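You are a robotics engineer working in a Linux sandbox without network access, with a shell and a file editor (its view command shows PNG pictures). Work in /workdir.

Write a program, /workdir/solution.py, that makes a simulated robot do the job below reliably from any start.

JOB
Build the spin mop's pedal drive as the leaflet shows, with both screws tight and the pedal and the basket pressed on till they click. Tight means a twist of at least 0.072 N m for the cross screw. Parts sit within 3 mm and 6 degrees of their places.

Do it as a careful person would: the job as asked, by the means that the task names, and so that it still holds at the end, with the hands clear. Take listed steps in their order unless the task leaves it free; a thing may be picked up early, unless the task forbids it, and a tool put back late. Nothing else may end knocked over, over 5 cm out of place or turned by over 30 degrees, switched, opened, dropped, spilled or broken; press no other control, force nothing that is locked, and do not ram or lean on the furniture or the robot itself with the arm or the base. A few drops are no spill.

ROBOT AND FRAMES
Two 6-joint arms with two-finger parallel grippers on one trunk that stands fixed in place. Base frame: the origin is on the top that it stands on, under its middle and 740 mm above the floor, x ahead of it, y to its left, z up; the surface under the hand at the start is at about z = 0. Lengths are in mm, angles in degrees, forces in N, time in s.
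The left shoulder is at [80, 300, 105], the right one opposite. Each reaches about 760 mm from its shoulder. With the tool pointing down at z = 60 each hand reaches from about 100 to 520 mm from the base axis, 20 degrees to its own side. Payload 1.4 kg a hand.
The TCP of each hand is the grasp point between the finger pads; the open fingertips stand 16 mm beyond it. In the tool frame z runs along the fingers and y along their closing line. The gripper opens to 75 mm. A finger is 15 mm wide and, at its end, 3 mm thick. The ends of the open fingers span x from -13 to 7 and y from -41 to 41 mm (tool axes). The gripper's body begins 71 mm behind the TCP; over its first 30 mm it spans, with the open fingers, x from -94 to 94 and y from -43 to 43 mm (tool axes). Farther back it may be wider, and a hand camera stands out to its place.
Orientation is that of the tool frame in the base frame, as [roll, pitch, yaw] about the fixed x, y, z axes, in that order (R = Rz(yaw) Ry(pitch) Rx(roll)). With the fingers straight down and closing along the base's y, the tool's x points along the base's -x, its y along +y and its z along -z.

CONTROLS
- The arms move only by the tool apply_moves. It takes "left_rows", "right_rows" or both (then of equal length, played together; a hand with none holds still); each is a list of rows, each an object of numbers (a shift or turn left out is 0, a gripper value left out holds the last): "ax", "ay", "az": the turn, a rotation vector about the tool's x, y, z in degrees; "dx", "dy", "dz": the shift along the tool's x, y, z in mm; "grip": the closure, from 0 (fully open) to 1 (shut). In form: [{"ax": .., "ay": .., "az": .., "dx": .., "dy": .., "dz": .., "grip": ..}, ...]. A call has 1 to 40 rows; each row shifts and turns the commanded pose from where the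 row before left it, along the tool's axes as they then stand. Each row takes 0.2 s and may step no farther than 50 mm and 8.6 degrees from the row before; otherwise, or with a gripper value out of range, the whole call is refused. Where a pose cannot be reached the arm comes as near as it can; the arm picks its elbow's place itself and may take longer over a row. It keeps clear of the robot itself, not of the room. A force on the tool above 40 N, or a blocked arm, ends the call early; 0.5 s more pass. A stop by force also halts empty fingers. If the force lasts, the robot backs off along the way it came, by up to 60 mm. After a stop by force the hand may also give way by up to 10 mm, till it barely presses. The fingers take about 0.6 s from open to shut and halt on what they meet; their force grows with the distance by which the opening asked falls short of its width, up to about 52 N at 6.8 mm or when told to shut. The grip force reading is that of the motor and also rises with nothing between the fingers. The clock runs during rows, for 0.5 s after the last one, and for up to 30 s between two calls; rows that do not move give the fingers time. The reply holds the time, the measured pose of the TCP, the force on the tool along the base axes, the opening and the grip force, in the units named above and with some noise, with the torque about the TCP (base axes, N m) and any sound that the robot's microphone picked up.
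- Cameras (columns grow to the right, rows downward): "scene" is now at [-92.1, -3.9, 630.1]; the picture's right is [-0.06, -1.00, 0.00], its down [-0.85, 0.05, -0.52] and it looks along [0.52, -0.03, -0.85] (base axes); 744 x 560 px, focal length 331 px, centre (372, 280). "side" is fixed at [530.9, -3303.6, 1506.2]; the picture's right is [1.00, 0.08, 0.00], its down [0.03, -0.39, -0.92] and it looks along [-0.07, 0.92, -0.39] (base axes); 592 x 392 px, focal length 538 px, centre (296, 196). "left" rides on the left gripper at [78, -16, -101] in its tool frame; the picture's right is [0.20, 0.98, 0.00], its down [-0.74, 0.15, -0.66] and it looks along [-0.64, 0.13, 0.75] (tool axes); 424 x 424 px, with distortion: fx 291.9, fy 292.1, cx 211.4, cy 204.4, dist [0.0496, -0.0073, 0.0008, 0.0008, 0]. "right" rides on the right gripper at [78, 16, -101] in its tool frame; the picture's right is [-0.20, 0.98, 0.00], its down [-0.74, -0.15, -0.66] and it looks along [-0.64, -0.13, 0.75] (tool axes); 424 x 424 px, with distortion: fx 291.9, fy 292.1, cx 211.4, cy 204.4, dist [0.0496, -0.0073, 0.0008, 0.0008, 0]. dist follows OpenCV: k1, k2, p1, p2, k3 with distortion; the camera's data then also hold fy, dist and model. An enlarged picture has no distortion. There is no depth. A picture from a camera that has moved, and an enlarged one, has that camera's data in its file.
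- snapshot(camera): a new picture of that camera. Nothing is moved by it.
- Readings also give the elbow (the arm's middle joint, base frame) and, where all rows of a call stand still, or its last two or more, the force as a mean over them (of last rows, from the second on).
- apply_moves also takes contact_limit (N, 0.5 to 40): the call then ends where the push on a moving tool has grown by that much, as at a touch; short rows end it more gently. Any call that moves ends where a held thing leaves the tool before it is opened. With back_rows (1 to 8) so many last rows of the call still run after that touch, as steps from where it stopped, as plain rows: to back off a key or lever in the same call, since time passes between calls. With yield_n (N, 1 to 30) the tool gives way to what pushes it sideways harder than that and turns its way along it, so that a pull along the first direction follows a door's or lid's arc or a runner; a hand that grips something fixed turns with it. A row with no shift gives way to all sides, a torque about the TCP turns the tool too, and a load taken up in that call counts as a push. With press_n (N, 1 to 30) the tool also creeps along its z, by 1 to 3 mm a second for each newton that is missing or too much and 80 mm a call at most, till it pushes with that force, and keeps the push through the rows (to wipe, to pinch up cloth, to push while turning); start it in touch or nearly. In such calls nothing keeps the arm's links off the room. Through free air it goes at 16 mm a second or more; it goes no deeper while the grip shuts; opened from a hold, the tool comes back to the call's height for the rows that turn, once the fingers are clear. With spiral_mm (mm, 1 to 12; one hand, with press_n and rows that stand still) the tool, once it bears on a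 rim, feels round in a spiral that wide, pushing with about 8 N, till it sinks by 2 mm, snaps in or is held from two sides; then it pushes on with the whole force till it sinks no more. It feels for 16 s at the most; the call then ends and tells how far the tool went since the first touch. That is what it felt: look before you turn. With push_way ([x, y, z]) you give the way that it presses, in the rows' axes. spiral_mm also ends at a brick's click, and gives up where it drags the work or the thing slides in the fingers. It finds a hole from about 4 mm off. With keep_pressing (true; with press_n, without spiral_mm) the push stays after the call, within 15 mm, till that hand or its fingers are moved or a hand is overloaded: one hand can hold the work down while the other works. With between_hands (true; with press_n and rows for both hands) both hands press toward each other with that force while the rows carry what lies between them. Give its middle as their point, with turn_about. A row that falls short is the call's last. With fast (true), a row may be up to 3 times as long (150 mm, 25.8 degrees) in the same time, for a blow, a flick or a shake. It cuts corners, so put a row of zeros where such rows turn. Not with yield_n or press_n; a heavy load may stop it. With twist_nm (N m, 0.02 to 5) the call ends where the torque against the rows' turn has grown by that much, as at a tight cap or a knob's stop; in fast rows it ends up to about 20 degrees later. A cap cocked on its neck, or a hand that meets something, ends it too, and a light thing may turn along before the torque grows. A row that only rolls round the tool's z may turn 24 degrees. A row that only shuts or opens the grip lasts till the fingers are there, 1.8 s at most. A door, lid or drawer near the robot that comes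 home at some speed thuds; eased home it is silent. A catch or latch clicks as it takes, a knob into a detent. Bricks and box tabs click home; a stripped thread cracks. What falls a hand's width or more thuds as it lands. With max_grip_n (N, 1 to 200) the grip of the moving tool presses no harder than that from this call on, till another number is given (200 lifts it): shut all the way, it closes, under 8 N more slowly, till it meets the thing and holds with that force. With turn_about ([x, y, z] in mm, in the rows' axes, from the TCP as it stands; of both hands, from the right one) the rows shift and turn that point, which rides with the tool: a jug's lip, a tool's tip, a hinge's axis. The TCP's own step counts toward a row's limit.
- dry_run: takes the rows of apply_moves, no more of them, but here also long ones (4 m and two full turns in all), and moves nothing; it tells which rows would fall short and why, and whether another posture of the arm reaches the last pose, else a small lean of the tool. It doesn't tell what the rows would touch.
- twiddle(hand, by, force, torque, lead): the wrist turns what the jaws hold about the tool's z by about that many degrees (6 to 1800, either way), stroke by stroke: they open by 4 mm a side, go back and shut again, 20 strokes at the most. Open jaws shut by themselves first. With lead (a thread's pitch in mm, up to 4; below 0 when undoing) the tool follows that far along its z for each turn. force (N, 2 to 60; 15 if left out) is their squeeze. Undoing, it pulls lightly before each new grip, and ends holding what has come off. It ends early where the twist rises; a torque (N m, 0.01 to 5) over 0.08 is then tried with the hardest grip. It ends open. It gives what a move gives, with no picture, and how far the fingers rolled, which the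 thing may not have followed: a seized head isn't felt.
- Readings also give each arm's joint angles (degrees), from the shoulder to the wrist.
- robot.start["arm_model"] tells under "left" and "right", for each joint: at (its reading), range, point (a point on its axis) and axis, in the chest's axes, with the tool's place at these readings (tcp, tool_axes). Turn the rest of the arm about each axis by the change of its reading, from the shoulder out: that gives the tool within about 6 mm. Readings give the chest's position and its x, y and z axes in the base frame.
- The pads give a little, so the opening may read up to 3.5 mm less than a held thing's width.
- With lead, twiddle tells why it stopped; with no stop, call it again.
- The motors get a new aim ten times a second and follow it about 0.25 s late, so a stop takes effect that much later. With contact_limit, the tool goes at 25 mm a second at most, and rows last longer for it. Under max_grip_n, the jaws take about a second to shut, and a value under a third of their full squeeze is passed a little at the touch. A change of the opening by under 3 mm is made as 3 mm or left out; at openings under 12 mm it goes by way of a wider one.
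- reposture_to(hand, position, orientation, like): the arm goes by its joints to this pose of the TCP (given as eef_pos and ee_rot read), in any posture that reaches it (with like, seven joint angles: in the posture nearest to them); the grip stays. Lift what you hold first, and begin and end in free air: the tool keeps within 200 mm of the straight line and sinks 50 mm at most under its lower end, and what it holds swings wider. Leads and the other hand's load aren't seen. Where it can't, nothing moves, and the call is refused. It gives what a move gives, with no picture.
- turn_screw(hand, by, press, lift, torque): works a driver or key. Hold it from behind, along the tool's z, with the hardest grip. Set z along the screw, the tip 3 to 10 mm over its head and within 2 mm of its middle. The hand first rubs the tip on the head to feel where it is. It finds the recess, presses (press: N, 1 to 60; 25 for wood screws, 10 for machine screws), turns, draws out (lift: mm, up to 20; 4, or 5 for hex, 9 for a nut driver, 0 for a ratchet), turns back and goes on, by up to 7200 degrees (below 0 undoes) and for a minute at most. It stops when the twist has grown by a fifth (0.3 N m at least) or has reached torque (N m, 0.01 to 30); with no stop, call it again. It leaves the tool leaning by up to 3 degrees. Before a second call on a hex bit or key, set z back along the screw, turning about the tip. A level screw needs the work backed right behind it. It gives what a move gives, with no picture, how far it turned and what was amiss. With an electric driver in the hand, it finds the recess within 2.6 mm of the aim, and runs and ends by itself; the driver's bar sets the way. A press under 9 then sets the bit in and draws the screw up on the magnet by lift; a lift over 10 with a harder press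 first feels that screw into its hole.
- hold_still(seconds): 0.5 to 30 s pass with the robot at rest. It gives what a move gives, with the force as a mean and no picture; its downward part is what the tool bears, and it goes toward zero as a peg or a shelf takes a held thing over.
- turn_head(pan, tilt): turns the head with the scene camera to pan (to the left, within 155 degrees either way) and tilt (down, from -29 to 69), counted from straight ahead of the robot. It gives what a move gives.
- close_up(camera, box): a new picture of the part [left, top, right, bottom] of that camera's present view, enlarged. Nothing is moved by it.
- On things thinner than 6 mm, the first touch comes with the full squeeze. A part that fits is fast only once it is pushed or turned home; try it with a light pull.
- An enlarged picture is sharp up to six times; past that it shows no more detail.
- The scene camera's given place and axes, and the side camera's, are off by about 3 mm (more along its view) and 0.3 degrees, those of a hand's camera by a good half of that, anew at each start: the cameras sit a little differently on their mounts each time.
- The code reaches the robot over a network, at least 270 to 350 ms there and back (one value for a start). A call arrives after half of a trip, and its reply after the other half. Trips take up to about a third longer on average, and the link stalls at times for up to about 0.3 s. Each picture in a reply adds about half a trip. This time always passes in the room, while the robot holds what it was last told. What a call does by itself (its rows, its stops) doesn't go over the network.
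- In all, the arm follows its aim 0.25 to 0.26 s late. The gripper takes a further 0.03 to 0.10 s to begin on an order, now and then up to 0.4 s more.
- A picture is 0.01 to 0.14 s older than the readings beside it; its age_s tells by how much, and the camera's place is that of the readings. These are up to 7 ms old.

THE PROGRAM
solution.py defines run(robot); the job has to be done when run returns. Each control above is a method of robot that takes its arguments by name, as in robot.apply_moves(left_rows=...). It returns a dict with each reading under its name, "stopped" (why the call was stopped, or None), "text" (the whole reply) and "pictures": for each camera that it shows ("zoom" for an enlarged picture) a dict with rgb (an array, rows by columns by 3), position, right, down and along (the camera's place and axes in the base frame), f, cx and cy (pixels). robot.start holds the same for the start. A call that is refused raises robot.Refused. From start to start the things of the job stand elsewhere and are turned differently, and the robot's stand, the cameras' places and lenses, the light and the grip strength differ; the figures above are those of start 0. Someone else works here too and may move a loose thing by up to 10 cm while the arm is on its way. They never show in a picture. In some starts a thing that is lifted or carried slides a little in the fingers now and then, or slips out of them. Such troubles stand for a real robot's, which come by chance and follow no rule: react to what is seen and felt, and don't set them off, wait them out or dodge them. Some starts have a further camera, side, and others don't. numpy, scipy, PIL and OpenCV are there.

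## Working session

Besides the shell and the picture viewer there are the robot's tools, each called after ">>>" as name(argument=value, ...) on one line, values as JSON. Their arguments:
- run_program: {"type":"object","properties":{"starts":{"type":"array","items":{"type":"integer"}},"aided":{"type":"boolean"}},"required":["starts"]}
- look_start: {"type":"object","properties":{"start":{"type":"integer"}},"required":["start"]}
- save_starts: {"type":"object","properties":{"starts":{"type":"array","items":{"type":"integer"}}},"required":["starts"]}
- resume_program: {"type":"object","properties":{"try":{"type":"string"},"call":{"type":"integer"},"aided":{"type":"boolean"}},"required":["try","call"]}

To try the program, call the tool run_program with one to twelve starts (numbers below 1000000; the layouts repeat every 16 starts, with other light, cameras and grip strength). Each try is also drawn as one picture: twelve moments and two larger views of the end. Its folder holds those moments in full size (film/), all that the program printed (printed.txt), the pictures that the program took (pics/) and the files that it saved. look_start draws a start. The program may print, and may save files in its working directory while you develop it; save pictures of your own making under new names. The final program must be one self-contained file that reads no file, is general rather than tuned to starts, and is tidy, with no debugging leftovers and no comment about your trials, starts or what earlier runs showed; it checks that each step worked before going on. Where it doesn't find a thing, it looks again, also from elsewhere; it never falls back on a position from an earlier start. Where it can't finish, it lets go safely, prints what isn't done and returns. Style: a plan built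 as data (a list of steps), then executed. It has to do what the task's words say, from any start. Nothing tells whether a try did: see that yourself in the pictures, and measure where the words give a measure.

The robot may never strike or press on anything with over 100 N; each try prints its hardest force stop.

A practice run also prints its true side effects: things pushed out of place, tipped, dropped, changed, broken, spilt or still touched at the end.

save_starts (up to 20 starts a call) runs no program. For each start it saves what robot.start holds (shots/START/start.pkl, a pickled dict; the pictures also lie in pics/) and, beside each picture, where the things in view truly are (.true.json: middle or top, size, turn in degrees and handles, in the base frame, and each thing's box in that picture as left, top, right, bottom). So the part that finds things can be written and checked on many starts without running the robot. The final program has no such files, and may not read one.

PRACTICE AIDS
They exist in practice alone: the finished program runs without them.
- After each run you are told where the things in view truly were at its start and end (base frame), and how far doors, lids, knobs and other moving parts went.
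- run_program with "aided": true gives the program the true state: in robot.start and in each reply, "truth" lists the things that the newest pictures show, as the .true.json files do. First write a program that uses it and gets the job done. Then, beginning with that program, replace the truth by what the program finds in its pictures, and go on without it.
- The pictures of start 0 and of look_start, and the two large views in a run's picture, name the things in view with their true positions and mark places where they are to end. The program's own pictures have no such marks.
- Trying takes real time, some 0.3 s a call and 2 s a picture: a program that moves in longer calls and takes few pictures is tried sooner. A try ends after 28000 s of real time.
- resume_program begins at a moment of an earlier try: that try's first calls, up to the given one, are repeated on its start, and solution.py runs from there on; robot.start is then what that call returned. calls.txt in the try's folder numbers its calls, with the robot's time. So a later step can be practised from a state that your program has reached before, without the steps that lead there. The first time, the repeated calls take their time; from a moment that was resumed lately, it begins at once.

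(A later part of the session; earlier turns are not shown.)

View /workdir/pics/a.png

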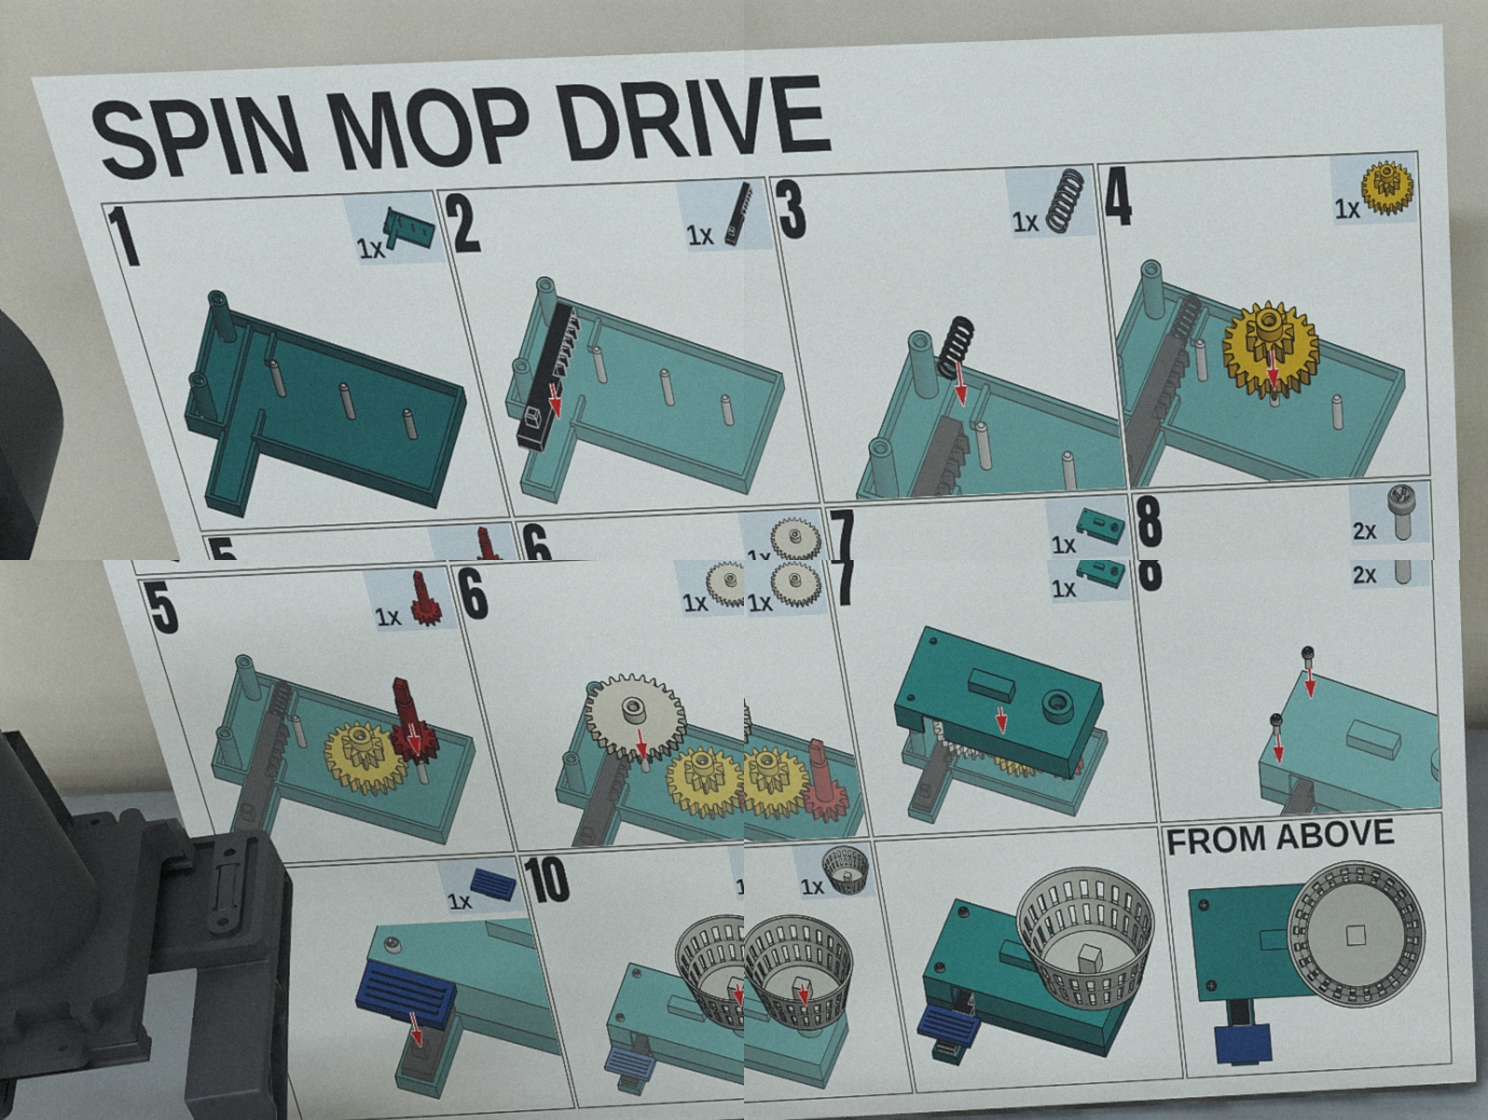

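View /workdir/pics/b.png

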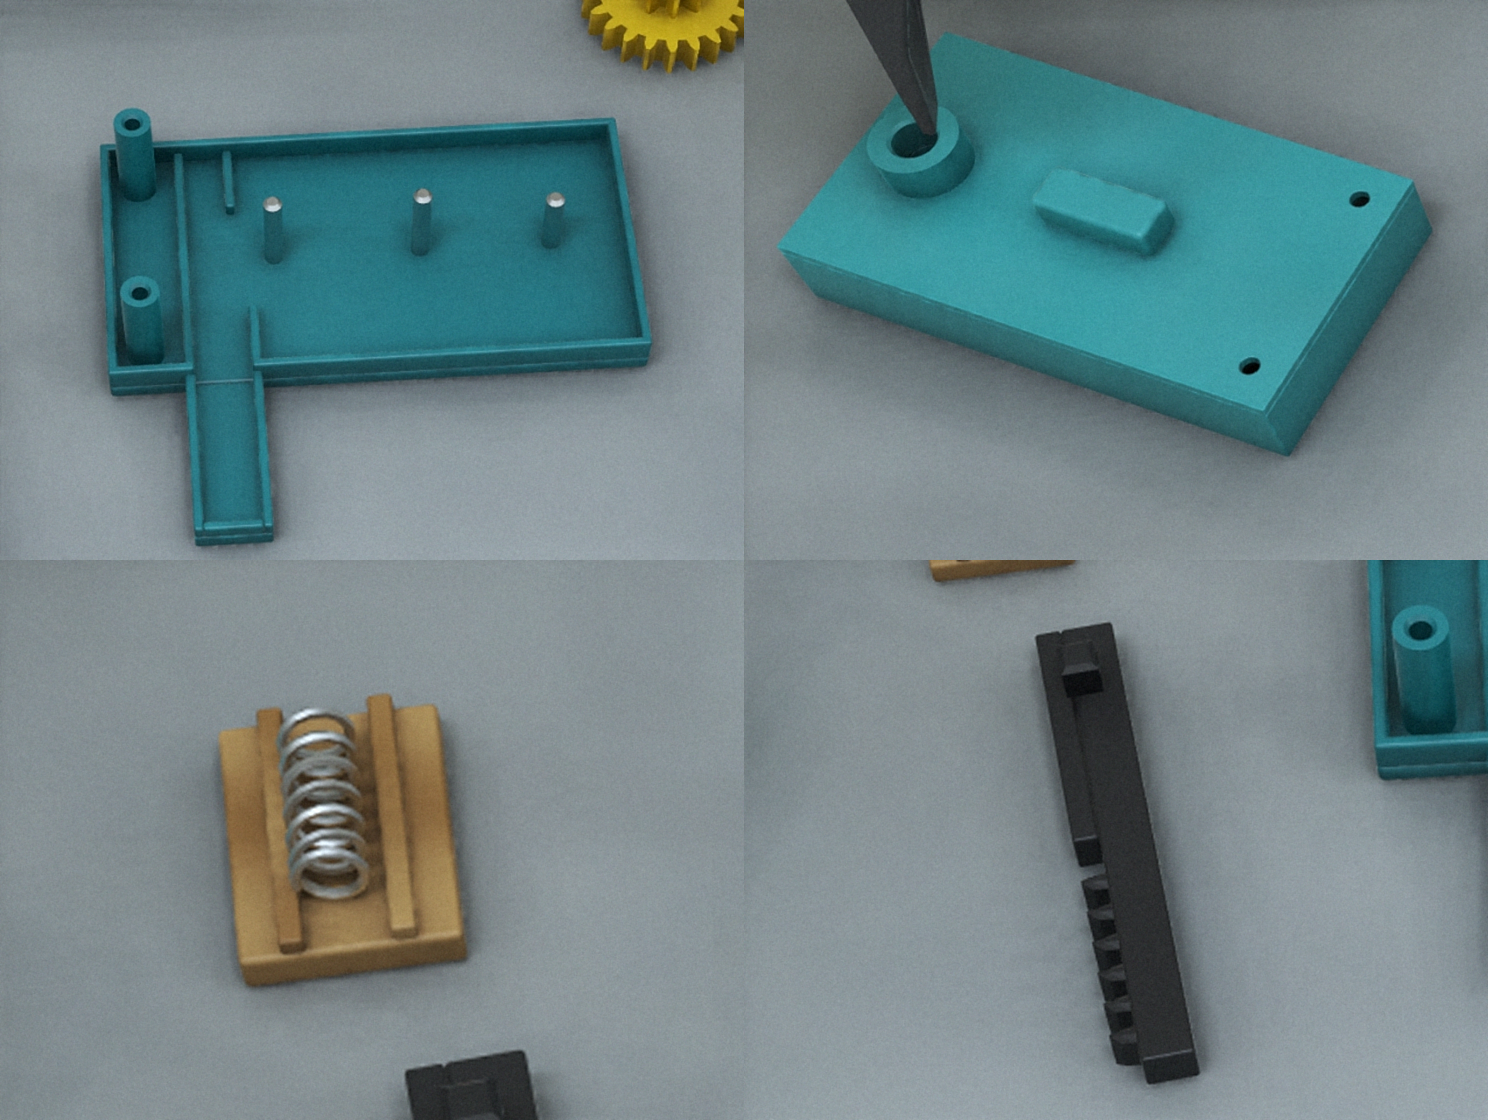

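View /workdir/pics/c.png

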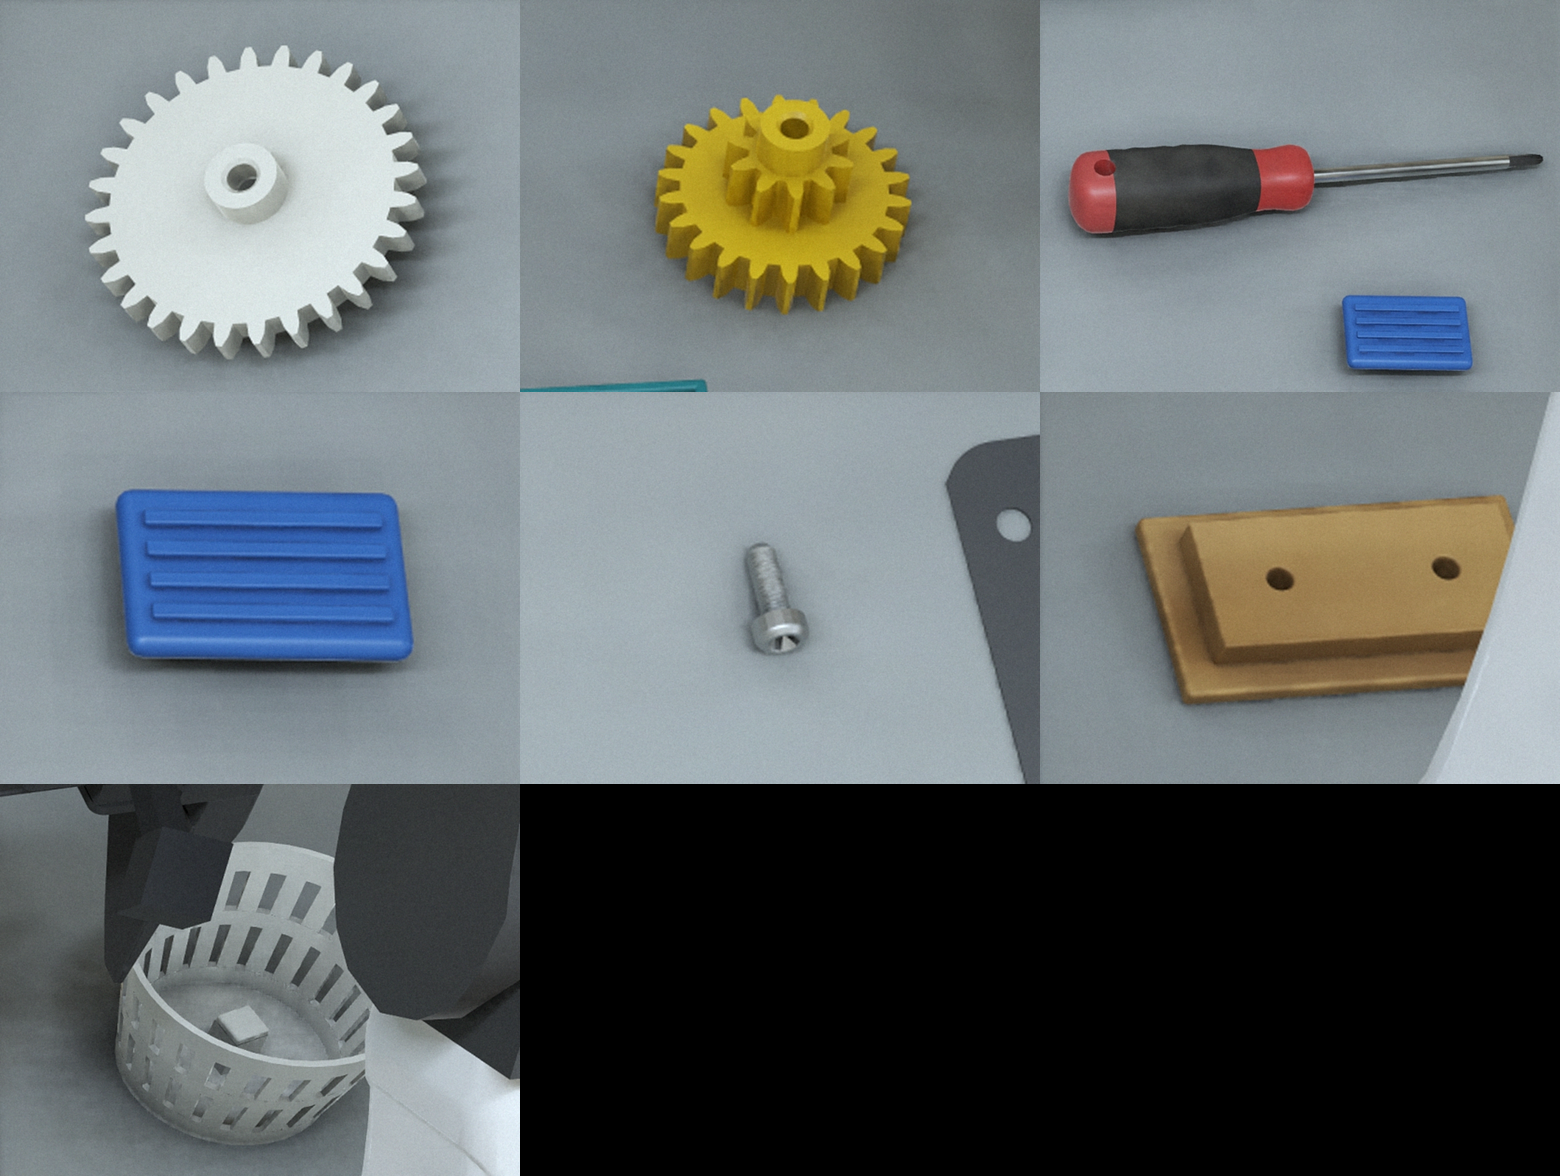

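```bash
cd /workdir; cat > k0.py <<'E'
import pickle, numpy as np
from scipy.spatial.transform import Rotation as Rot
np.set_printoptions(precision=2,suppress=True,linewidth=160)
for s in [0,1,4,7]:
    st=pickle.load(open(f'shots/{s}/start.pkl','rb'))
    for h in ['left','right']:
        m=st['arm_model'][h]
        idx=[0,1,3,4,5,6]
        q0=np.radians(np.array(m['at'])[idx]); P=np.array(m['point'])[idx]; A=np.array(m['axis'])[idx]; A/=np.linalg.norm(A,axis=1)[:,None]
        # bring to q=(0,0,90,90,90,0)
        q=np.radians([0,0,90,90,90,0])
        R=np.eye(3);t=np.zeros(3);out=[]
        for i in range(6):
            out.append((R@P[i]+t,R@A[i]))
            Ri=Rot.from_rotvec(A[i]*(q[i]-q0[i])).as_matrix()
            t=R@(P[i]-Ri@P[i])+t; R=R@Ri
        print(s,h,[ (o[0].round(1).tolist(),o[1].round(3).tolist()) for o in out], R@np.array(m['tcp'])+t, (R@np.array(m['tool_axes']).T).round(3).tolist(), m['range'])
E
python3 k0.py
cat > solution.py <<'E'
import numpy as np, json, time
def run(robot):
    s=robot.start
    def mv(rows,**k):
        t=time.time()
        r=robot.apply_moves(right_rows=rows,**k)
        print(rows[0],len(rows),'->',r['t'],r['right_eef_pos'],r['right_ee_rot'],r['right_joint angles'],r['right_contact_force'],r['stopped'],list(r['pictures']),round(time.time()-t,2))
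        return r
    r=mv([{}]); print(r['text'])
    mv([{}])
    for i in range(6): mv([{'dx':1}])
    for i in range(6): mv([{'dx':-1}])
    r=robot.dry_run(right_rows=[{'dz':-100}]); print(r['text'])
    r=robot.dry_run(right_rows=[{'dz':-10}]); print(r['text'])
    t=time.time(); r=robot.hold_still(seconds=5); print(r['text'],time.time()-t)
    t=time.time(); r=robot.snapshot(camera='right'); print(r['text'],time.time()-t)
    t=time.time(); r=robot.close_up(camera='right',box=[100,100,300,300]); print(r['text'],time.time()-t, {k:(v if k!='rgb' else v.shape) for k,v in r['pictures']['zoom'].items()})
    t=time.time(); r=robot.turn_head(pan=0,tilt=60); print(r['text'],list(r['pictures']),time.time()-t)
E
```

```text
0 left [([60.0, 300.0, -40.9], [0.0, 0.0, -1.0]), ([80.0, 300.0, 0.0], [0.0, 1.0, 0.0]), ([80.0, 300.0, 264.1], [0.0, 1.0, -0.0]), ([325.0, 300.0, 324.0], [0.0, 1.0, 0.0]), ([364.5, 300.0, 250.0], [1.0, -0.0, -0.0]), ([324.9, 300.0, 214.8], [0.0, -0.0, 1.0])] [280.94 299.97  83.72] [[-1.0, 0.0, -0.0], [0.0, 1.0, 0.0], [0.0, 0.0, -1.0]] [[-148.0, 173.0], [-88.0, 118.0], [0.0, 0.0], [2.0, 175.0], [-88.0, 88.0], [2.0, 178.0], [-118.0, 118.0]]
0 right [([60.0, -300.0, -40.9], [0.0, 0.0, 1.0]), ([80.0, -300.0, 0.0], [0.0, 1.0, 0.0]), ([79.9, -300.0, 264.0], [0.0, 1.0, 0.0]), ([324.9, -300.0, 324.1], [0.0, 1.0, -0.0]), ([364.5, -300.0, 250.0], [-1.0, 0.0, -0.0]), ([325.0, -300.0, 214.8], [0.0, 0.0, -1.0])] [ 280.99 -299.97   83.73] [[-1.0, 0.0, 0.0], [0.0, 1.0, 0.0], [-0.0, 0.0, -1.0]] [[-148.0, 173.0], [-88.0, 118.0], [0.0, 0.0], [2.0, 175.0], [-88.0, 88.0], [2.0, 178.0], [-118.0, 118.0]]
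1 left [([60.0, 300.0, -40.9], [0.0, 0.0, -1.0]), ([80.0, 300.0, 0.0], [-0.0, 1.0, 0.0]), ([80.0, 300.0, 264.0], [-0.0, 1.0, -0.0]), ([325.0, 300.0, 324.0], [-0.0, 1.0, 0.0]), ([364.5, 300.1, 250.0], [1.0, 0.0, -0.0]), ([325.0, 300.0, 214.7], [0.0, 0.0, 1.0])] [280.91 299.96  83.7 ] [[-1.0, 0.0, -0.0], [0.0, 1.0, -0.0], [0.0, 0.0, -1.0]] [[-148.0, 173.0], [-88.0, 118.0], [0.0, 0.0], [2.0, 175.0], [-88.0, 88.0], [2.0, 178.0], [-118.0, 118.0]]
1 right [([60.0, -300.0, -40.9], [0.0, 0.0, 1.0]), ([80.0, -300.0, 0.0], [0.0, 1.0, 0.0]), ([80.0, -300.0, 264.0], [0.0, 1.0, -0.0]), ([325.0, -300.0, 324.0], [0.0, 1.0, 0.0]), ([364.5, -300.0, 250.0], [-1.0, 0.0, 0.0]), ([325.0, -300.0, 214.7], [-0.0, -0.0, -1.0])] [ 280.95 -300.09   83.68] [[-1.0, 0.0, -0.0], [0.0, 1.0, -0.0], [0.0, -0.0, -1.0]] [[-148.0, 173.0], [-88.0, 118.0], [0.0, 0.0], [2.0, 175.0], [-88.0, 88.0], [2.0, 178.0], [-118.0, 118.0]]
4 left [([60.0, 300.0, -40.9], [0.0, 0.0, -1.0]), ([80.0, 300.0, 0.0], [0.0, 1.0, 0.0]), ([80.0, 299.9, 264.0], [0.0, 1.0, 0.0]), ([325.0, 300.0, 324.0], [0.0, 1.0, -0.0]), ([364.5, 300.0, 250.1], [1.0, -0.0, 0.0]), ([325.0, 300.0, 214.7], [-0.0, 0.0, 1.0])] [280.97 300.01  83.76] [[-1.0, 0.0, 0.0], [0.0, 1.0, -0.0], [-0.0, -0.0, -1.0]] [[-148.0, 173.0], [-88.0, 118.0], [0.0, 0.0], [2.0, 175.0], [-88.0, 88.0], [2.0, 178.0], [-118.0, 118.0]]
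4 right [([60.0, -300.0, -40.9], [0.0, 0.0, 1.0]), ([80.0, -300.0, -0.0], [0.0, 1.0, 0.0]), ([80.0, -300.0, 264.0], [0.0, 1.0, 0.0]), ([325.0, -300.0, 324.1], [0.0, 1.0, -0.0]), ([364.5, -300.0, 250.0], [-1.0, 0.0, -0.0]), ([325.0, -300.0, 214.7], [0.0, 0.0, -1.0])] [ 281.01 -300.03   83.76] [[-1.0, 0.0, 0.0], [0.0, 1.0, 0.0], [-0.0, 0.0, -1.0]] [[-148.0, 173.0], [-88.0, 118.0], [0.0, 0.0], [2.0, 175.0], [-88.0, 88.0], [2.0, 178.0], [-118.0, 118.0]]
7 left [([60.0, 300.0, -40.9], [0.0, 0.0, -1.0]), ([80.0, 300.0, -0.0], [0.0, 1.0, 0.0]), ([80.0, 299.9, 264.1], [0.0, 1.0, 0.0]), ([325.0, 299.9, 324.0], [0.0, 1.0, 0.0]), ([364.5, 299.9, 250.0], [1.0, -0.0, 0.0]), ([324.9, 300.0, 214.8], [-0.0, 0.0, 1.0])] [280.99 299.92  83.8 ] [[-1.0, 0.0, 0.0], [0.0, 1.0, -0.0], [-0.0, -0.0, -1.0]] [[-148.0, 173.0], [-88.0, 118.0], [0.0, 0.0], [2.0, 175.0], [-88.0, 88.0], [2.0, 178.0], [-118.0, 118.0]]
7 right [([60.0, -300.0, -40.9], [0.0, 0.0, 1.0]), ([80.0, -300.0, 0.0], [0.0, 1.0, 0.0]), ([80.0, -300.0, 264.0], [0.0, 1.0, 0.0]), ([325.0, -299.9, 324.1], [0.0, 1.0, -0.0]), ([364.5, -300.0, 250.0], [-1.0, 0.0, 0.0]), ([325.0, -300.0, 214.7], [-0.0, -0.0, -1.0])] [ 280.96 -300.01   83.72] [[-1.0, 0.0, -0.0], [0.0, 1.0, -0.0], [0.0, -0.0, -1.0]] [[-148.0, 173.0], [-88.0, 118.0], [0.0, 0.0], [2.0, 175.0], [-88.0, 88.0], [2.0, 178.0], [-118.0, 118.0]]
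```

>>> run_program(starts=[0], aided=true)

```text
start 0: the program ran to its end; ended at 23 s after 20 calls; force stops 0; side effects: none; picture: runs/004_start0/film.png
truly, at the start (base frame, mm): gear housing middle [406.0, -62.0, 18.0], turned -104.0 degrees; toothed bar middle [83.0, 128.0, 10.0], turned 140.0 degrees; return spring middle [401.0, 127.0, 12.0], turned 106.0 degrees; yellow gear middle [336.0, -227.0, 15.0], turned -73.0 degrees; red spindle middle [394.0, -335.0, 32.0], turned -108.0 degrees; white gear middle [275.0, 192.0, 15.0], turned 54.0 degrees; gear cover middle [410.0, 322.0, 19.0], turned 103.0 degrees; cross screw middle [181.0, -196.0, 3.0], turned -71.0 degrees; spin basket middle [543.0, -256.0, 31.0], turned 88.0 degrees; pedal middle [361.0, -454.0, 8.0], turned -17.0 degrees; screw block middle [249.0, -336.0, 6.0], turned -90.0 degrees; spring rest middle [401.0, 126.0, 5.0], turned -74.0 degrees; leaflet middle [615.0, 150.0, 133.0], turned -90.0 degrees; cross screwdriver middle [200.0, -60.0, 15.0], turned -121.0 degrees
truly, at the end (base frame, mm): gear housing middle [406.0, -62.0, 18.0], turned -104.0 degrees; toothed bar middle [83.0, 128.0, 10.0], turned 140.0 degrees; return spring middle [401.0, 127.0, 12.0], turned 106.0 degrees; yellow gear middle [336.0, -227.0, 15.0], turned -73.0 degrees; red spindle middle [394.0, -335.0, 32.0], turned -108.0 degrees; white gear middle [275.0, 192.0, 15.0], turned 54.0 degrees; gear cover middle [410.0, 322.0, 19.0], turned 103.0 degrees; spin basket middle [543.0, -256.0, 31.0], turned 88.0 degrees; pedal middle [361.0, -454.0, 8.0], turned -17.0 degrees; screw block middle [249.0, -336.0, 6.0], turned -90.0 degrees; spring rest middle [401.0, 126.0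, 5.0], turned -74.0 degrees; leaflet middle [615.0, 150.0, 133.0], turned -90.0 degrees; cross screwdriver middle [200.0, -60.0, 15.0], turned -121.0 degrees
1.6, -179.7] [0.6, 25.4, 0.0, 73.4, 82.7, 89.7, 0.4] [-1.8, -0.3, -2.1] None [] 1.03
{'dx': -1} 1 -> 13.0 [396.1, -295.5, 127.7] [179.7, -1.1, -179.8] [0.6, 25.5, 0.0, 72.8, 82.7, 89.7, 0.3] [-4.3, 0.8, -1.8] None [] 0.77
{'dx': -1} 1 -> 14.0 [397.5, -295.5, 127.8] [179.7, -1.0, -179.8] [0.6, 25.7, 0.0, 72.5, 82.8, 89.7, 0.3] [-4.2, -0.4, -1.5] None [] 0.68
right hand would fall short: row 1 (row 1: joint 4 at its end (1 is at the shoulder); short by 80.0 mm and 0.0 degrees; no clear posture reaches the last pose from here; it does with the tool turned by [21.0, -21.0, 0.0] degrees about the base axes)
every row is in reach
t: 20.4
left_eef_pos: [397.6, 295.7, 127.0]
left_ee_rot: [-179.7, -0.8, -180.0]
left_contact_force: [0.0, -1.0, -0.1]
left_mean force: [-0.15, -0.17, -0.13]
left_wrist_torque: [0.03, 0.0, 0.02]
left_width: 75.0
left_grip_force: 0.1
left_joint angles: [0.5, 25.5, 0.0, 72.9, 82.4, 89.7, 0.5]
left_elbow: [194.1, 298.8, 343.0]
right_eef_pos: [397.5, -295.5, 127.8]
right_ee_rot: [179.7, -1.0, -179.8]
right_contact_force: [-3.7, 0.2, -1.0]
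right_mean force: [-3.83, -0.13, -1.65]
right_wrist_torque: [0.02, 0.0, -0.01]
right_width: 75.0
right_grip_force: 0.0
right_joint angles: [0.6, 25.7, 0.0, 72.5, 82.8, 89.7, 0.3]
right_elbow: [194.1, -299.2, 343.1]
chest position: [0.0, 0.0, 105.0]
chest axes: [[1.0, 0.0, 0.0], [0.0, 1.0, 0.0], [0.0, 0.0, 1.0]]
head pan, tilt: [-3.3, 58.7] 3.761542797088623
taken 0.6065106391906738
2.13 times; it has an f, cx and cy of its own 0.5323998928070068 {'position': array([ 321.4, -280.7,  229.6]), 'right': array([0.1998, 0.9799, 0.0026]), 'down': array([ 0.749 , -0.1545,  0.6444]), 'along': array([ 0.6318, -0.1267, -0.7647]), 'f': 622.3, 'cx': 236.0, 'cy': 221.2, 'age_s': 0.024, 'rgb': (424, 424, 3)}
t: 22.6
left_eef_pos: [397.6, 295.7, 127.0]
left_ee_rot: [-179.7, -0.8, -180.0]
left_contact_force: [-0.3, 0.2, -0.3]
left_wrist_torque: [-0.01, 0.03, 0.02]
left_width: 75.0
left_grip_force: 0.0
left_joint angles: [0.5, 25.5, 0.0, 72.9, 82.4, 89.7, 0.5]
left_elbow: [194.1, 298.8, 343.0]
right_eef_pos: [397.5, -295.5, 127.8]
right_ee_rot: [179.7, -1.0, -179.8]
right_contact_force: [-3.9, 0.1, -2.6]
right_wrist_torque: [0.03, -0.01, -0.01]
right_width: 75.0
right_grip_force: 0.0
right_joint angles: [0.6, 25.7, 0.0, 72.5, 82.8, 89.7, 0.3]
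right_elbow: [194.1, -299.2, 343.1]
chest position: [0.0, 0.0, 105.0]
chest axes: [[1.0, 0.0, 0.0], [0.0, 1.0, 0.0], [0.0, 0.0, 1.0]]
head pan, tilt: [-0.1, 60.1] [] 0.9203557968139648
```

```bash
cd /workdir; cat runs/004*/printed.txt
```

```text
{} 1 -> 0.9 [399.1, -295.7, 127.5] [179.7, -1.1, -179.8] [0.5, 26.2, 0.0, 71.8, 83.0, 89.7, 0.3] [0.5, 0.0, 0.0] None [] 0.61
t: 0.9
left_eef_pos: [397.6, 295.7, 127.0]
left_ee_rot: [-179.7, -0.8, -180.0]
left_contact_force: [-0.8, -0.3, -0.1]
left_mean force: [-0.02, 0.14, 0.06]
left_wrist_torque: [0.01, 0.01, 0.02]
left_width: 75.0
left_grip_force: 0.1
left_joint angles: [0.5, 25.5, 0.0, 72.9, 82.4, 89.7, 0.5]
left_elbow: [194.1, 298.8, 343.0]
right_eef_pos: [399.1, -295.7, 127.5]
right_ee_rot: [179.7, -1.1, -179.8]
right_contact_force: [0.5, 0.0, 0.0]
right_mean force: [0.25, 0.06, 0.17]
right_wrist_torque: [-0.01, 0.01, 0.01]
right_width: 75.0
right_grip_force: 0.0
right_joint angles: [0.5, 26.2, 0.0, 71.8, 83.0, 89.7, 0.3]
right_elbow: [197.1, -299.1, 341.9]
right joints allow a turn about the tool's z of: [120.0, -120.0]
chest position: [0.0, 0.0, 105.0]
chest axes: [[1.0, 0.0, 0.0], [0.0, 1.0, 0.0], [0.0, 0.0, 1.0]]
head pan, tilt: [-3.3, 58.7]
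{} 1 -> 1.9 [399.1, -295.7, 127.5] [179.7, -1.1, -179.8] [0.5, 26.2, 0.0, 71.8, 83.0, 89.7, 0.3] [0.1, -0.5, 0.1] None [] 0.62
{'dx': 1} 1 -> 2.9 [399.0, -295.5, 127.5] [179.7, -1.1, -179.8] [0.6, 26.2, 0.0, 71.9, 83.0, 89.7, 0.3] [2.7, 0.5, 0.8] None [] 0.67
{'dx': 1} 1 -> 3.9 [397.8, -296.4, 126.2] [179.7, -1.4, -179.9] [0.4, 26.2, 0.0, 72.3, 82.9, 89.7, 0.3] [-0.7, 0.1, 0.2] None [] 0.69
{'dx': 1} 1 -> 4.9 [396.8, -295.8, 125.4] [179.7, -1.6, -179.8] [0.5, 26.1, 0.0, 72.6, 82.9, 89.7, 0.3] [5.5, 0.8, 2.2] None [] 0.68
{'dx': 1} 1 -> 5.9 [395.6, -295.8, 125.4] [179.7, -1.7, -179.8] [0.5, 26.0, 0.0, 72.9, 82.9, 89.7, 0.3] [5.0, -0.2, 1.1] None [] 0.67
{'dx': 1} 1 -> 6.9 [394.9, -295.7, 125.0] [179.7, -1.7, -179.8] [0.6, 25.7, 0.0, 73.2, 82.7, 89.7, 0.3] [3.2, -0.5, 1.2] None [] 0.85
{'dx': 1} 1 -> 7.9 [393.7, -295.3, 125.8] [179.7, -1.6, -179.8] [0.6, 25.3, 0.0, 73.7, 82.6, 89.7, 0.3] [4.4, -1.2, 0.6] None [] 0.68
{'dx': -1} 1 -> 8.9 [393.8, -295.3, 125.8] [179.7, -1.6, -179.8] [0.6, 25.3, 0.0, 73.6, 82.6, 89.7, 0.3] [2.3, 0.1, 0.9] None [] 0.66
{'dx': -1} 1 -> 10.0 [393.9, -295.4, 125.9] [179.7, -1.6, -179.8] [0.6, 25.4, 0.0, 73.6, 82.6, 89.7, 0.3] [0.5, -0.1, -0.4] None [] 0.7
{'dx': -1} 1 -> 11.0 [394.0, -295.4, 125.9] [179.7, -1.6, -179.8] [0.6, 25.4, 0.0, 73.5, 82.7, 89.7, 0.3] [-1.1, -0.1, -0.8] None [] 0.77
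{'dx': -1} 1 -> 12.0 [394.2, -295.0, 126.1] [179.7, -1.6, -179.7] [0.6, 25.4, 0.0, 73.4, 82.7, 89.7, 0.4] [-1.8, -0.3, -2.1] None [] 1.03
{'dx': -1} 1 -> 13.0 [396.1, -295.5, 127.7] [179.7, -1.1, -179.8] [0.6, 25.5, 0.0, 72.8, 82.7, 89.7, 0.3] [-4.3, 0.8, -1.8] None [] 0.77
{'dx': -1} 1 -> 14.0 [397.5, -295.5, 127.8] [179.7, -1.0, -179.8] [0.6, 25.7, 0.0, 72.5, 82.8, 89.7, 0.3] [-4.2, -0.4, -1.5] None [] 0.68
right hand would fall short: row 1 (row 1: joint 4 at its end (1 is at the shoulder); short by 80.0 mm and 0.0 degrees; no clear posture reaches the last pose from here; it does with the tool turned by [21.0, -21.0, 0.0] degrees about the base axes)
every row is in reach
t: 20.4
left_eef_pos: [397.6, 295.7, 127.0]
left_ee_rot: [-179.7, -0.8, -180.0]
left_contact_force: [0.0, -1.0, -0.1]
left_mean force: [-0.15, -0.17, -0.13]
left_wrist_torque: [0.03, 0.0, 0.02]
left_width: 75.0
left_grip_force: 0.1
left_joint angles: [0.5, 25.5, 0.0, 72.9, 82.4, 89.7, 0.5]
left_elbow: [194.1, 298.8, 343.0]
right_eef_pos: [397.5, -295.5, 127.8]
right_ee_rot: [179.7, -1.0, -179.8]
right_contact_force: [-3.7, 0.2, -1.0]
right_mean force: [-3.83, -0.13, -1.65]
right_wrist_torque: [0.02, 0.0, -0.01]
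right_width: 75.0
right_grip_force: 0.0
right_joint angles: [0.6, 25.7, 0.0, 72.5, 82.8, 89.7, 0.3]
right_elbow: [194.1, -299.2, 343.1]
chest position: [0.0, 0.0, 105.0]
chest axes: [[1.0, 0.0, 0.0], [0.0, 1.0, 0.0], [0.0, 0.0, 1.0]]
head pan, tilt: [-3.3, 58.7] 3.761542797088623
taken 0.6065106391906738
2.13 times; it has an f, cx and cy of its own 0.5323998928070068 {'position': array([ 321.4, -280.7,  229.6]), 'right': array([0.1998, 0.9799, 0.0026]), 'down': array([ 0.749 , -0.1545,  0.6444]), 'along': array([ 0.6318, -0.1267, -0.7647]), 'f': 622.3, 'cx': 236.0, 'cy': 221.2, 'age_s': 0.024, 'rgb': (424, 424, 3)}
t: 22.6
left_eef_pos: [397.6, 295.7, 127.0]
left_ee_rot: [-179.7, -0.8, -180.0]
left_contact_force: [-0.3, 0.2, -0.3]
left_wrist_torque: [-0.01, 0.03, 0.02]
left_width: 75.0
left_grip_force: 0.0
left_joint angles: [0.5, 25.5, 0.0, 72.9, 82.4, 89.7, 0.5]
left_elbow: [194.1, 298.8, 343.0]
right_eef_pos: [397.5, -295.5, 127.8]
right_ee_rot: [179.7, -1.0, -179.8]
right_contact_force: [-3.9, 0.1, -2.6]
right_wrist_torque: [0.03, -0.01, -0.01]
right_width: 75.0
right_grip_force: 0.0
right_joint angles: [0.6, 25.7, 0.0, 72.5, 82.8, 89.7, 0.3]
right_elbow: [194.1, -299.2, 343.1]
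chest position: [0.0, 0.0, 105.0]
chest axes: [[1.0, 0.0, 0.0], [0.0, 1.0, 0.0], [0.0, 0.0, 1.0]]
head pan, tilt: [-0.1, 60.1] [] 0.9203557968139648
```

```bash
mkdir -p /workdir/dev && cd /workdir/dev && cat > kin0.py <<'E'
import numpy as np, pickle, time
from scipy.spatial.transform import Rotation as Rot
from numpy import sin, cos, radians, degrees, pi
def rx(a): return np.array([[1,0,0],[0,cos(a),-sin(a)],[0,sin(a),cos(a)]])
def ry(a): return np.array([[cos(a),0,sin(a)],[0,1,0],[-sin(a),0,cos(a)]])
def rz(a): return np.array([[cos(a),-sin(a),0],[sin(a),cos(a),0],[0,0,1]])
def pose(R=None,p=(0,0,0)):
    T=np.eye(4)
    if R is not None: T[:3,:3]=R
    T[:3,3]=p; return T
def inv(T): return pose(T[:3,:3].T,-T[:3,:3].T@T[:3,3])
SIDE={'left':1,'right':-1}
DOWN=np.diag([-1.,1,-1])
# joints: base yaw (ccw), shoulder, elbow-90, wrist pitch-90, wrist side, roll about up
def fk(hand,q):
    R=rz(q[0]); p=np.array([60,300*SIDE[hand],105.])+R@[20,0,0]
    R=R@ry(q[1]); p=p+R@[0,0,264]
    R=R@ry(q[2]); p=p+R@[245,0,60]
    R=R@ry(q[3]); p=p+R@[0,0,-74]
    R=R@rx(q[4])@rz(q[5]); p=p+R@[-44,0,-166.3]
    return pose(R@DOWN,p)
def from_reading(hand,a):
    s=SIDE[hand]
    return radians([-s*a[0],a[1],a[3]-90,a[4]-90,s*(a[5]-90),s*a[6]])
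LO=radians([-148,-88,-88,-178,-88,-118]); HI=radians([148,118,85,-2,88,118])
def ik(hand,T):
    R=T[:3,:3]@DOWN
    w=T[:3,3]-R@[-44,0,-166.3]-[60,300*SIDE[hand],105.]
    q0=np.arctan2(w[1],w[0]); M=rz(-q0)@R
    q4=-np.arcsin(M[1,2]); pitch=np.arctan2(M[0,2],M[2,2]); q5=np.arctan2(M[1,0],M[1,1])
    x=np.hypot(w[0],w[1])-20+74*sin(pitch); z=w[2]+74*cos(pitch)
    L=np.hypot(245,60); d=np.hypot(x,z)
    c=(264**2+d*d-L*L)/(2*264*d)
    if abs(c)>1: return None
    q1=np.arctan2(x,z)-np.arccos(c)
    q2=np.arctan2(x-264*sin(q1),z-264*cos(q1))-np.arctan2(245,60)-q1
    q2=(q2+pi)%(2*pi)-pi
    return np.array([q0,q1,q2,pitch-q1-q2,q4,q5])
def reachable(q): return q is not None and (q>=LO).all() and (q<=HI).all()
def read_pose(r,hand): return pose(Rot.from_euler('xyz',r[hand+'_ee_rot'],degrees=True).as_matrix(),r[hand+'_eef_pos'])
def row(A,B):
    D=inv(A)@B; a=Rot.from_matrix(D[:3,:3]).as_rotvec(degrees=True)
    return dict(zip(['ax','ay','az','dx','dy','dz'],map(float,[*a,*D[:3,3]])))
def tool(p,yaw=0,tilt=0,side=0): return pose(rz(radians(yaw))@ry(-radians(tilt))@rx(radians(side))@DOWN,p)
def joint_rows(hand,qa,qb,step=35,turn=6):
    n=1
    while True:
        Ts=[fk(hand,qa+(qb-qa)*k/n) for k in range(n+1)]
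        rows=[row(a,b) for a,b in zip(Ts,Ts[1:])]
        if all(np.linalg.norm([r['dx'],r['dy'],r['dz']])<step and np.linalg.norm([r['ax'],r['ay'],r['az']])<turn for r in rows): return rows
        n+=1
E
python3 -c "
from kin0 import *
for s in [0,1,4]:
  st=pickle.load(open(f'../shots/{s}/start.pkl','rb'))
  for h in SIDE:
    q=from_reading(h,st[h+'_joint angles']); T=read_pose(st,h)
    print(degrees(q).round(2),degrees(ik(h,T)).round(2),(inv(T)@fk(h,q))[:3,3].round(2))
"
cat > e1.py <<'E'
def run(robot):
    log=[]
    rng=np.random.default_rng(1)
    cmd={}
    for h in SIDE:
        T=tool([350,300*SIDE[h],170],0,15)
        r=robot.reposture_to(hand=h,position=T[:3,3].tolist(),orientation=Rot.from_matrix(T[:3,:3]).as_euler('xyz',degrees=True).tolist())
        cmd[h]=ik(h,T)
        print(h,r['t'],degrees(ik(h,read_pose(r,h))-cmd[h]).round(2),r[h+'_eef_pos'])
    print(r['text'])
    def go(d):
        rows={h:joint_rows(h,cmd[h],cmd[h]+d) for h in SIDE}
        n=max(map(len,rows.values()))
        r=robot.apply_moves(**{h+'_rows':rows[h]+[{}]*(n-len(rows[h])) for h in SIDE})
        for h in SIDE: cmd[h]=cmd[h]+d
        log.append(({h:cmd[h].copy() for h in SIDE},{k:v for k,v in r.items() if k not in('pictures','truth')}))
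        print(degrees(d).round(1),*[degrees(ik(h,read_pose(r,h))-cmd[h]).round(2) for h in SIDE],r['stopped'])
    one=radians(1)*np.ones(6)
    go(0*one)
    for k in [3,-3,-3,3,3,0,0]: go(k*one)
    for k in range(14): go(-.15*one)
    for k in range(14): go(.15*one)
    for k in range(6): go(-.5*one)
    go(radians([0,-25,15,0,0,0]))
    for k in [3,-3,-3,3]: go(k*one)
    go(radians([0,0,0,-40,0,0]))
    for k in [3,-3,-3,3]: go(k*one)
    go(radians([0,0,0,40,35,60]))
    for k in [3,-3,-3,3]: go(k*one)
    pickle.dump(log,open('log.pkl','wb'))
E
cat kin0.py e1.py > ../solution.py
```

```text
[ -0.5  25.5 -17.1  -7.6  -0.3   0.5] [ -0.47  25.51 -17.07  -7.64  -0.31   0.57] [ 0.08 -0.1  -0.19]
[  0.5  26.2 -18.1  -7.    0.3  -0.3] [  0.49  26.24 -18.2   -6.95   0.31  -0.39] [ 0.16 -0.04  0.15]
[ 62.2  21.7  -9.  -13.    0.2 -61.8] [ 62.14  21.71  -9.08 -12.94   0.28 -61.75] [0.15 0.   0.31]
[  0.5  26.2 -16.4  -8.1   0.4  -0.6] [  0.47  26.28 -16.42  -8.06   0.32  -0.57] [-0.05  0.47 -0.32]
[ -0.5  25.4 -16.3  -8.4  -0.4   0.6] [ -0.46  25.42 -16.26  -8.37  -0.41   0.56] [-0.28 -0.27 -0.24]
[  0.6   4.8   9.9 -13.7  -0.1  -0.5] [  0.6    4.78   9.93 -13.71  -0.09  -0.6 ] [-0.1  -0.13 -0.05]
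```

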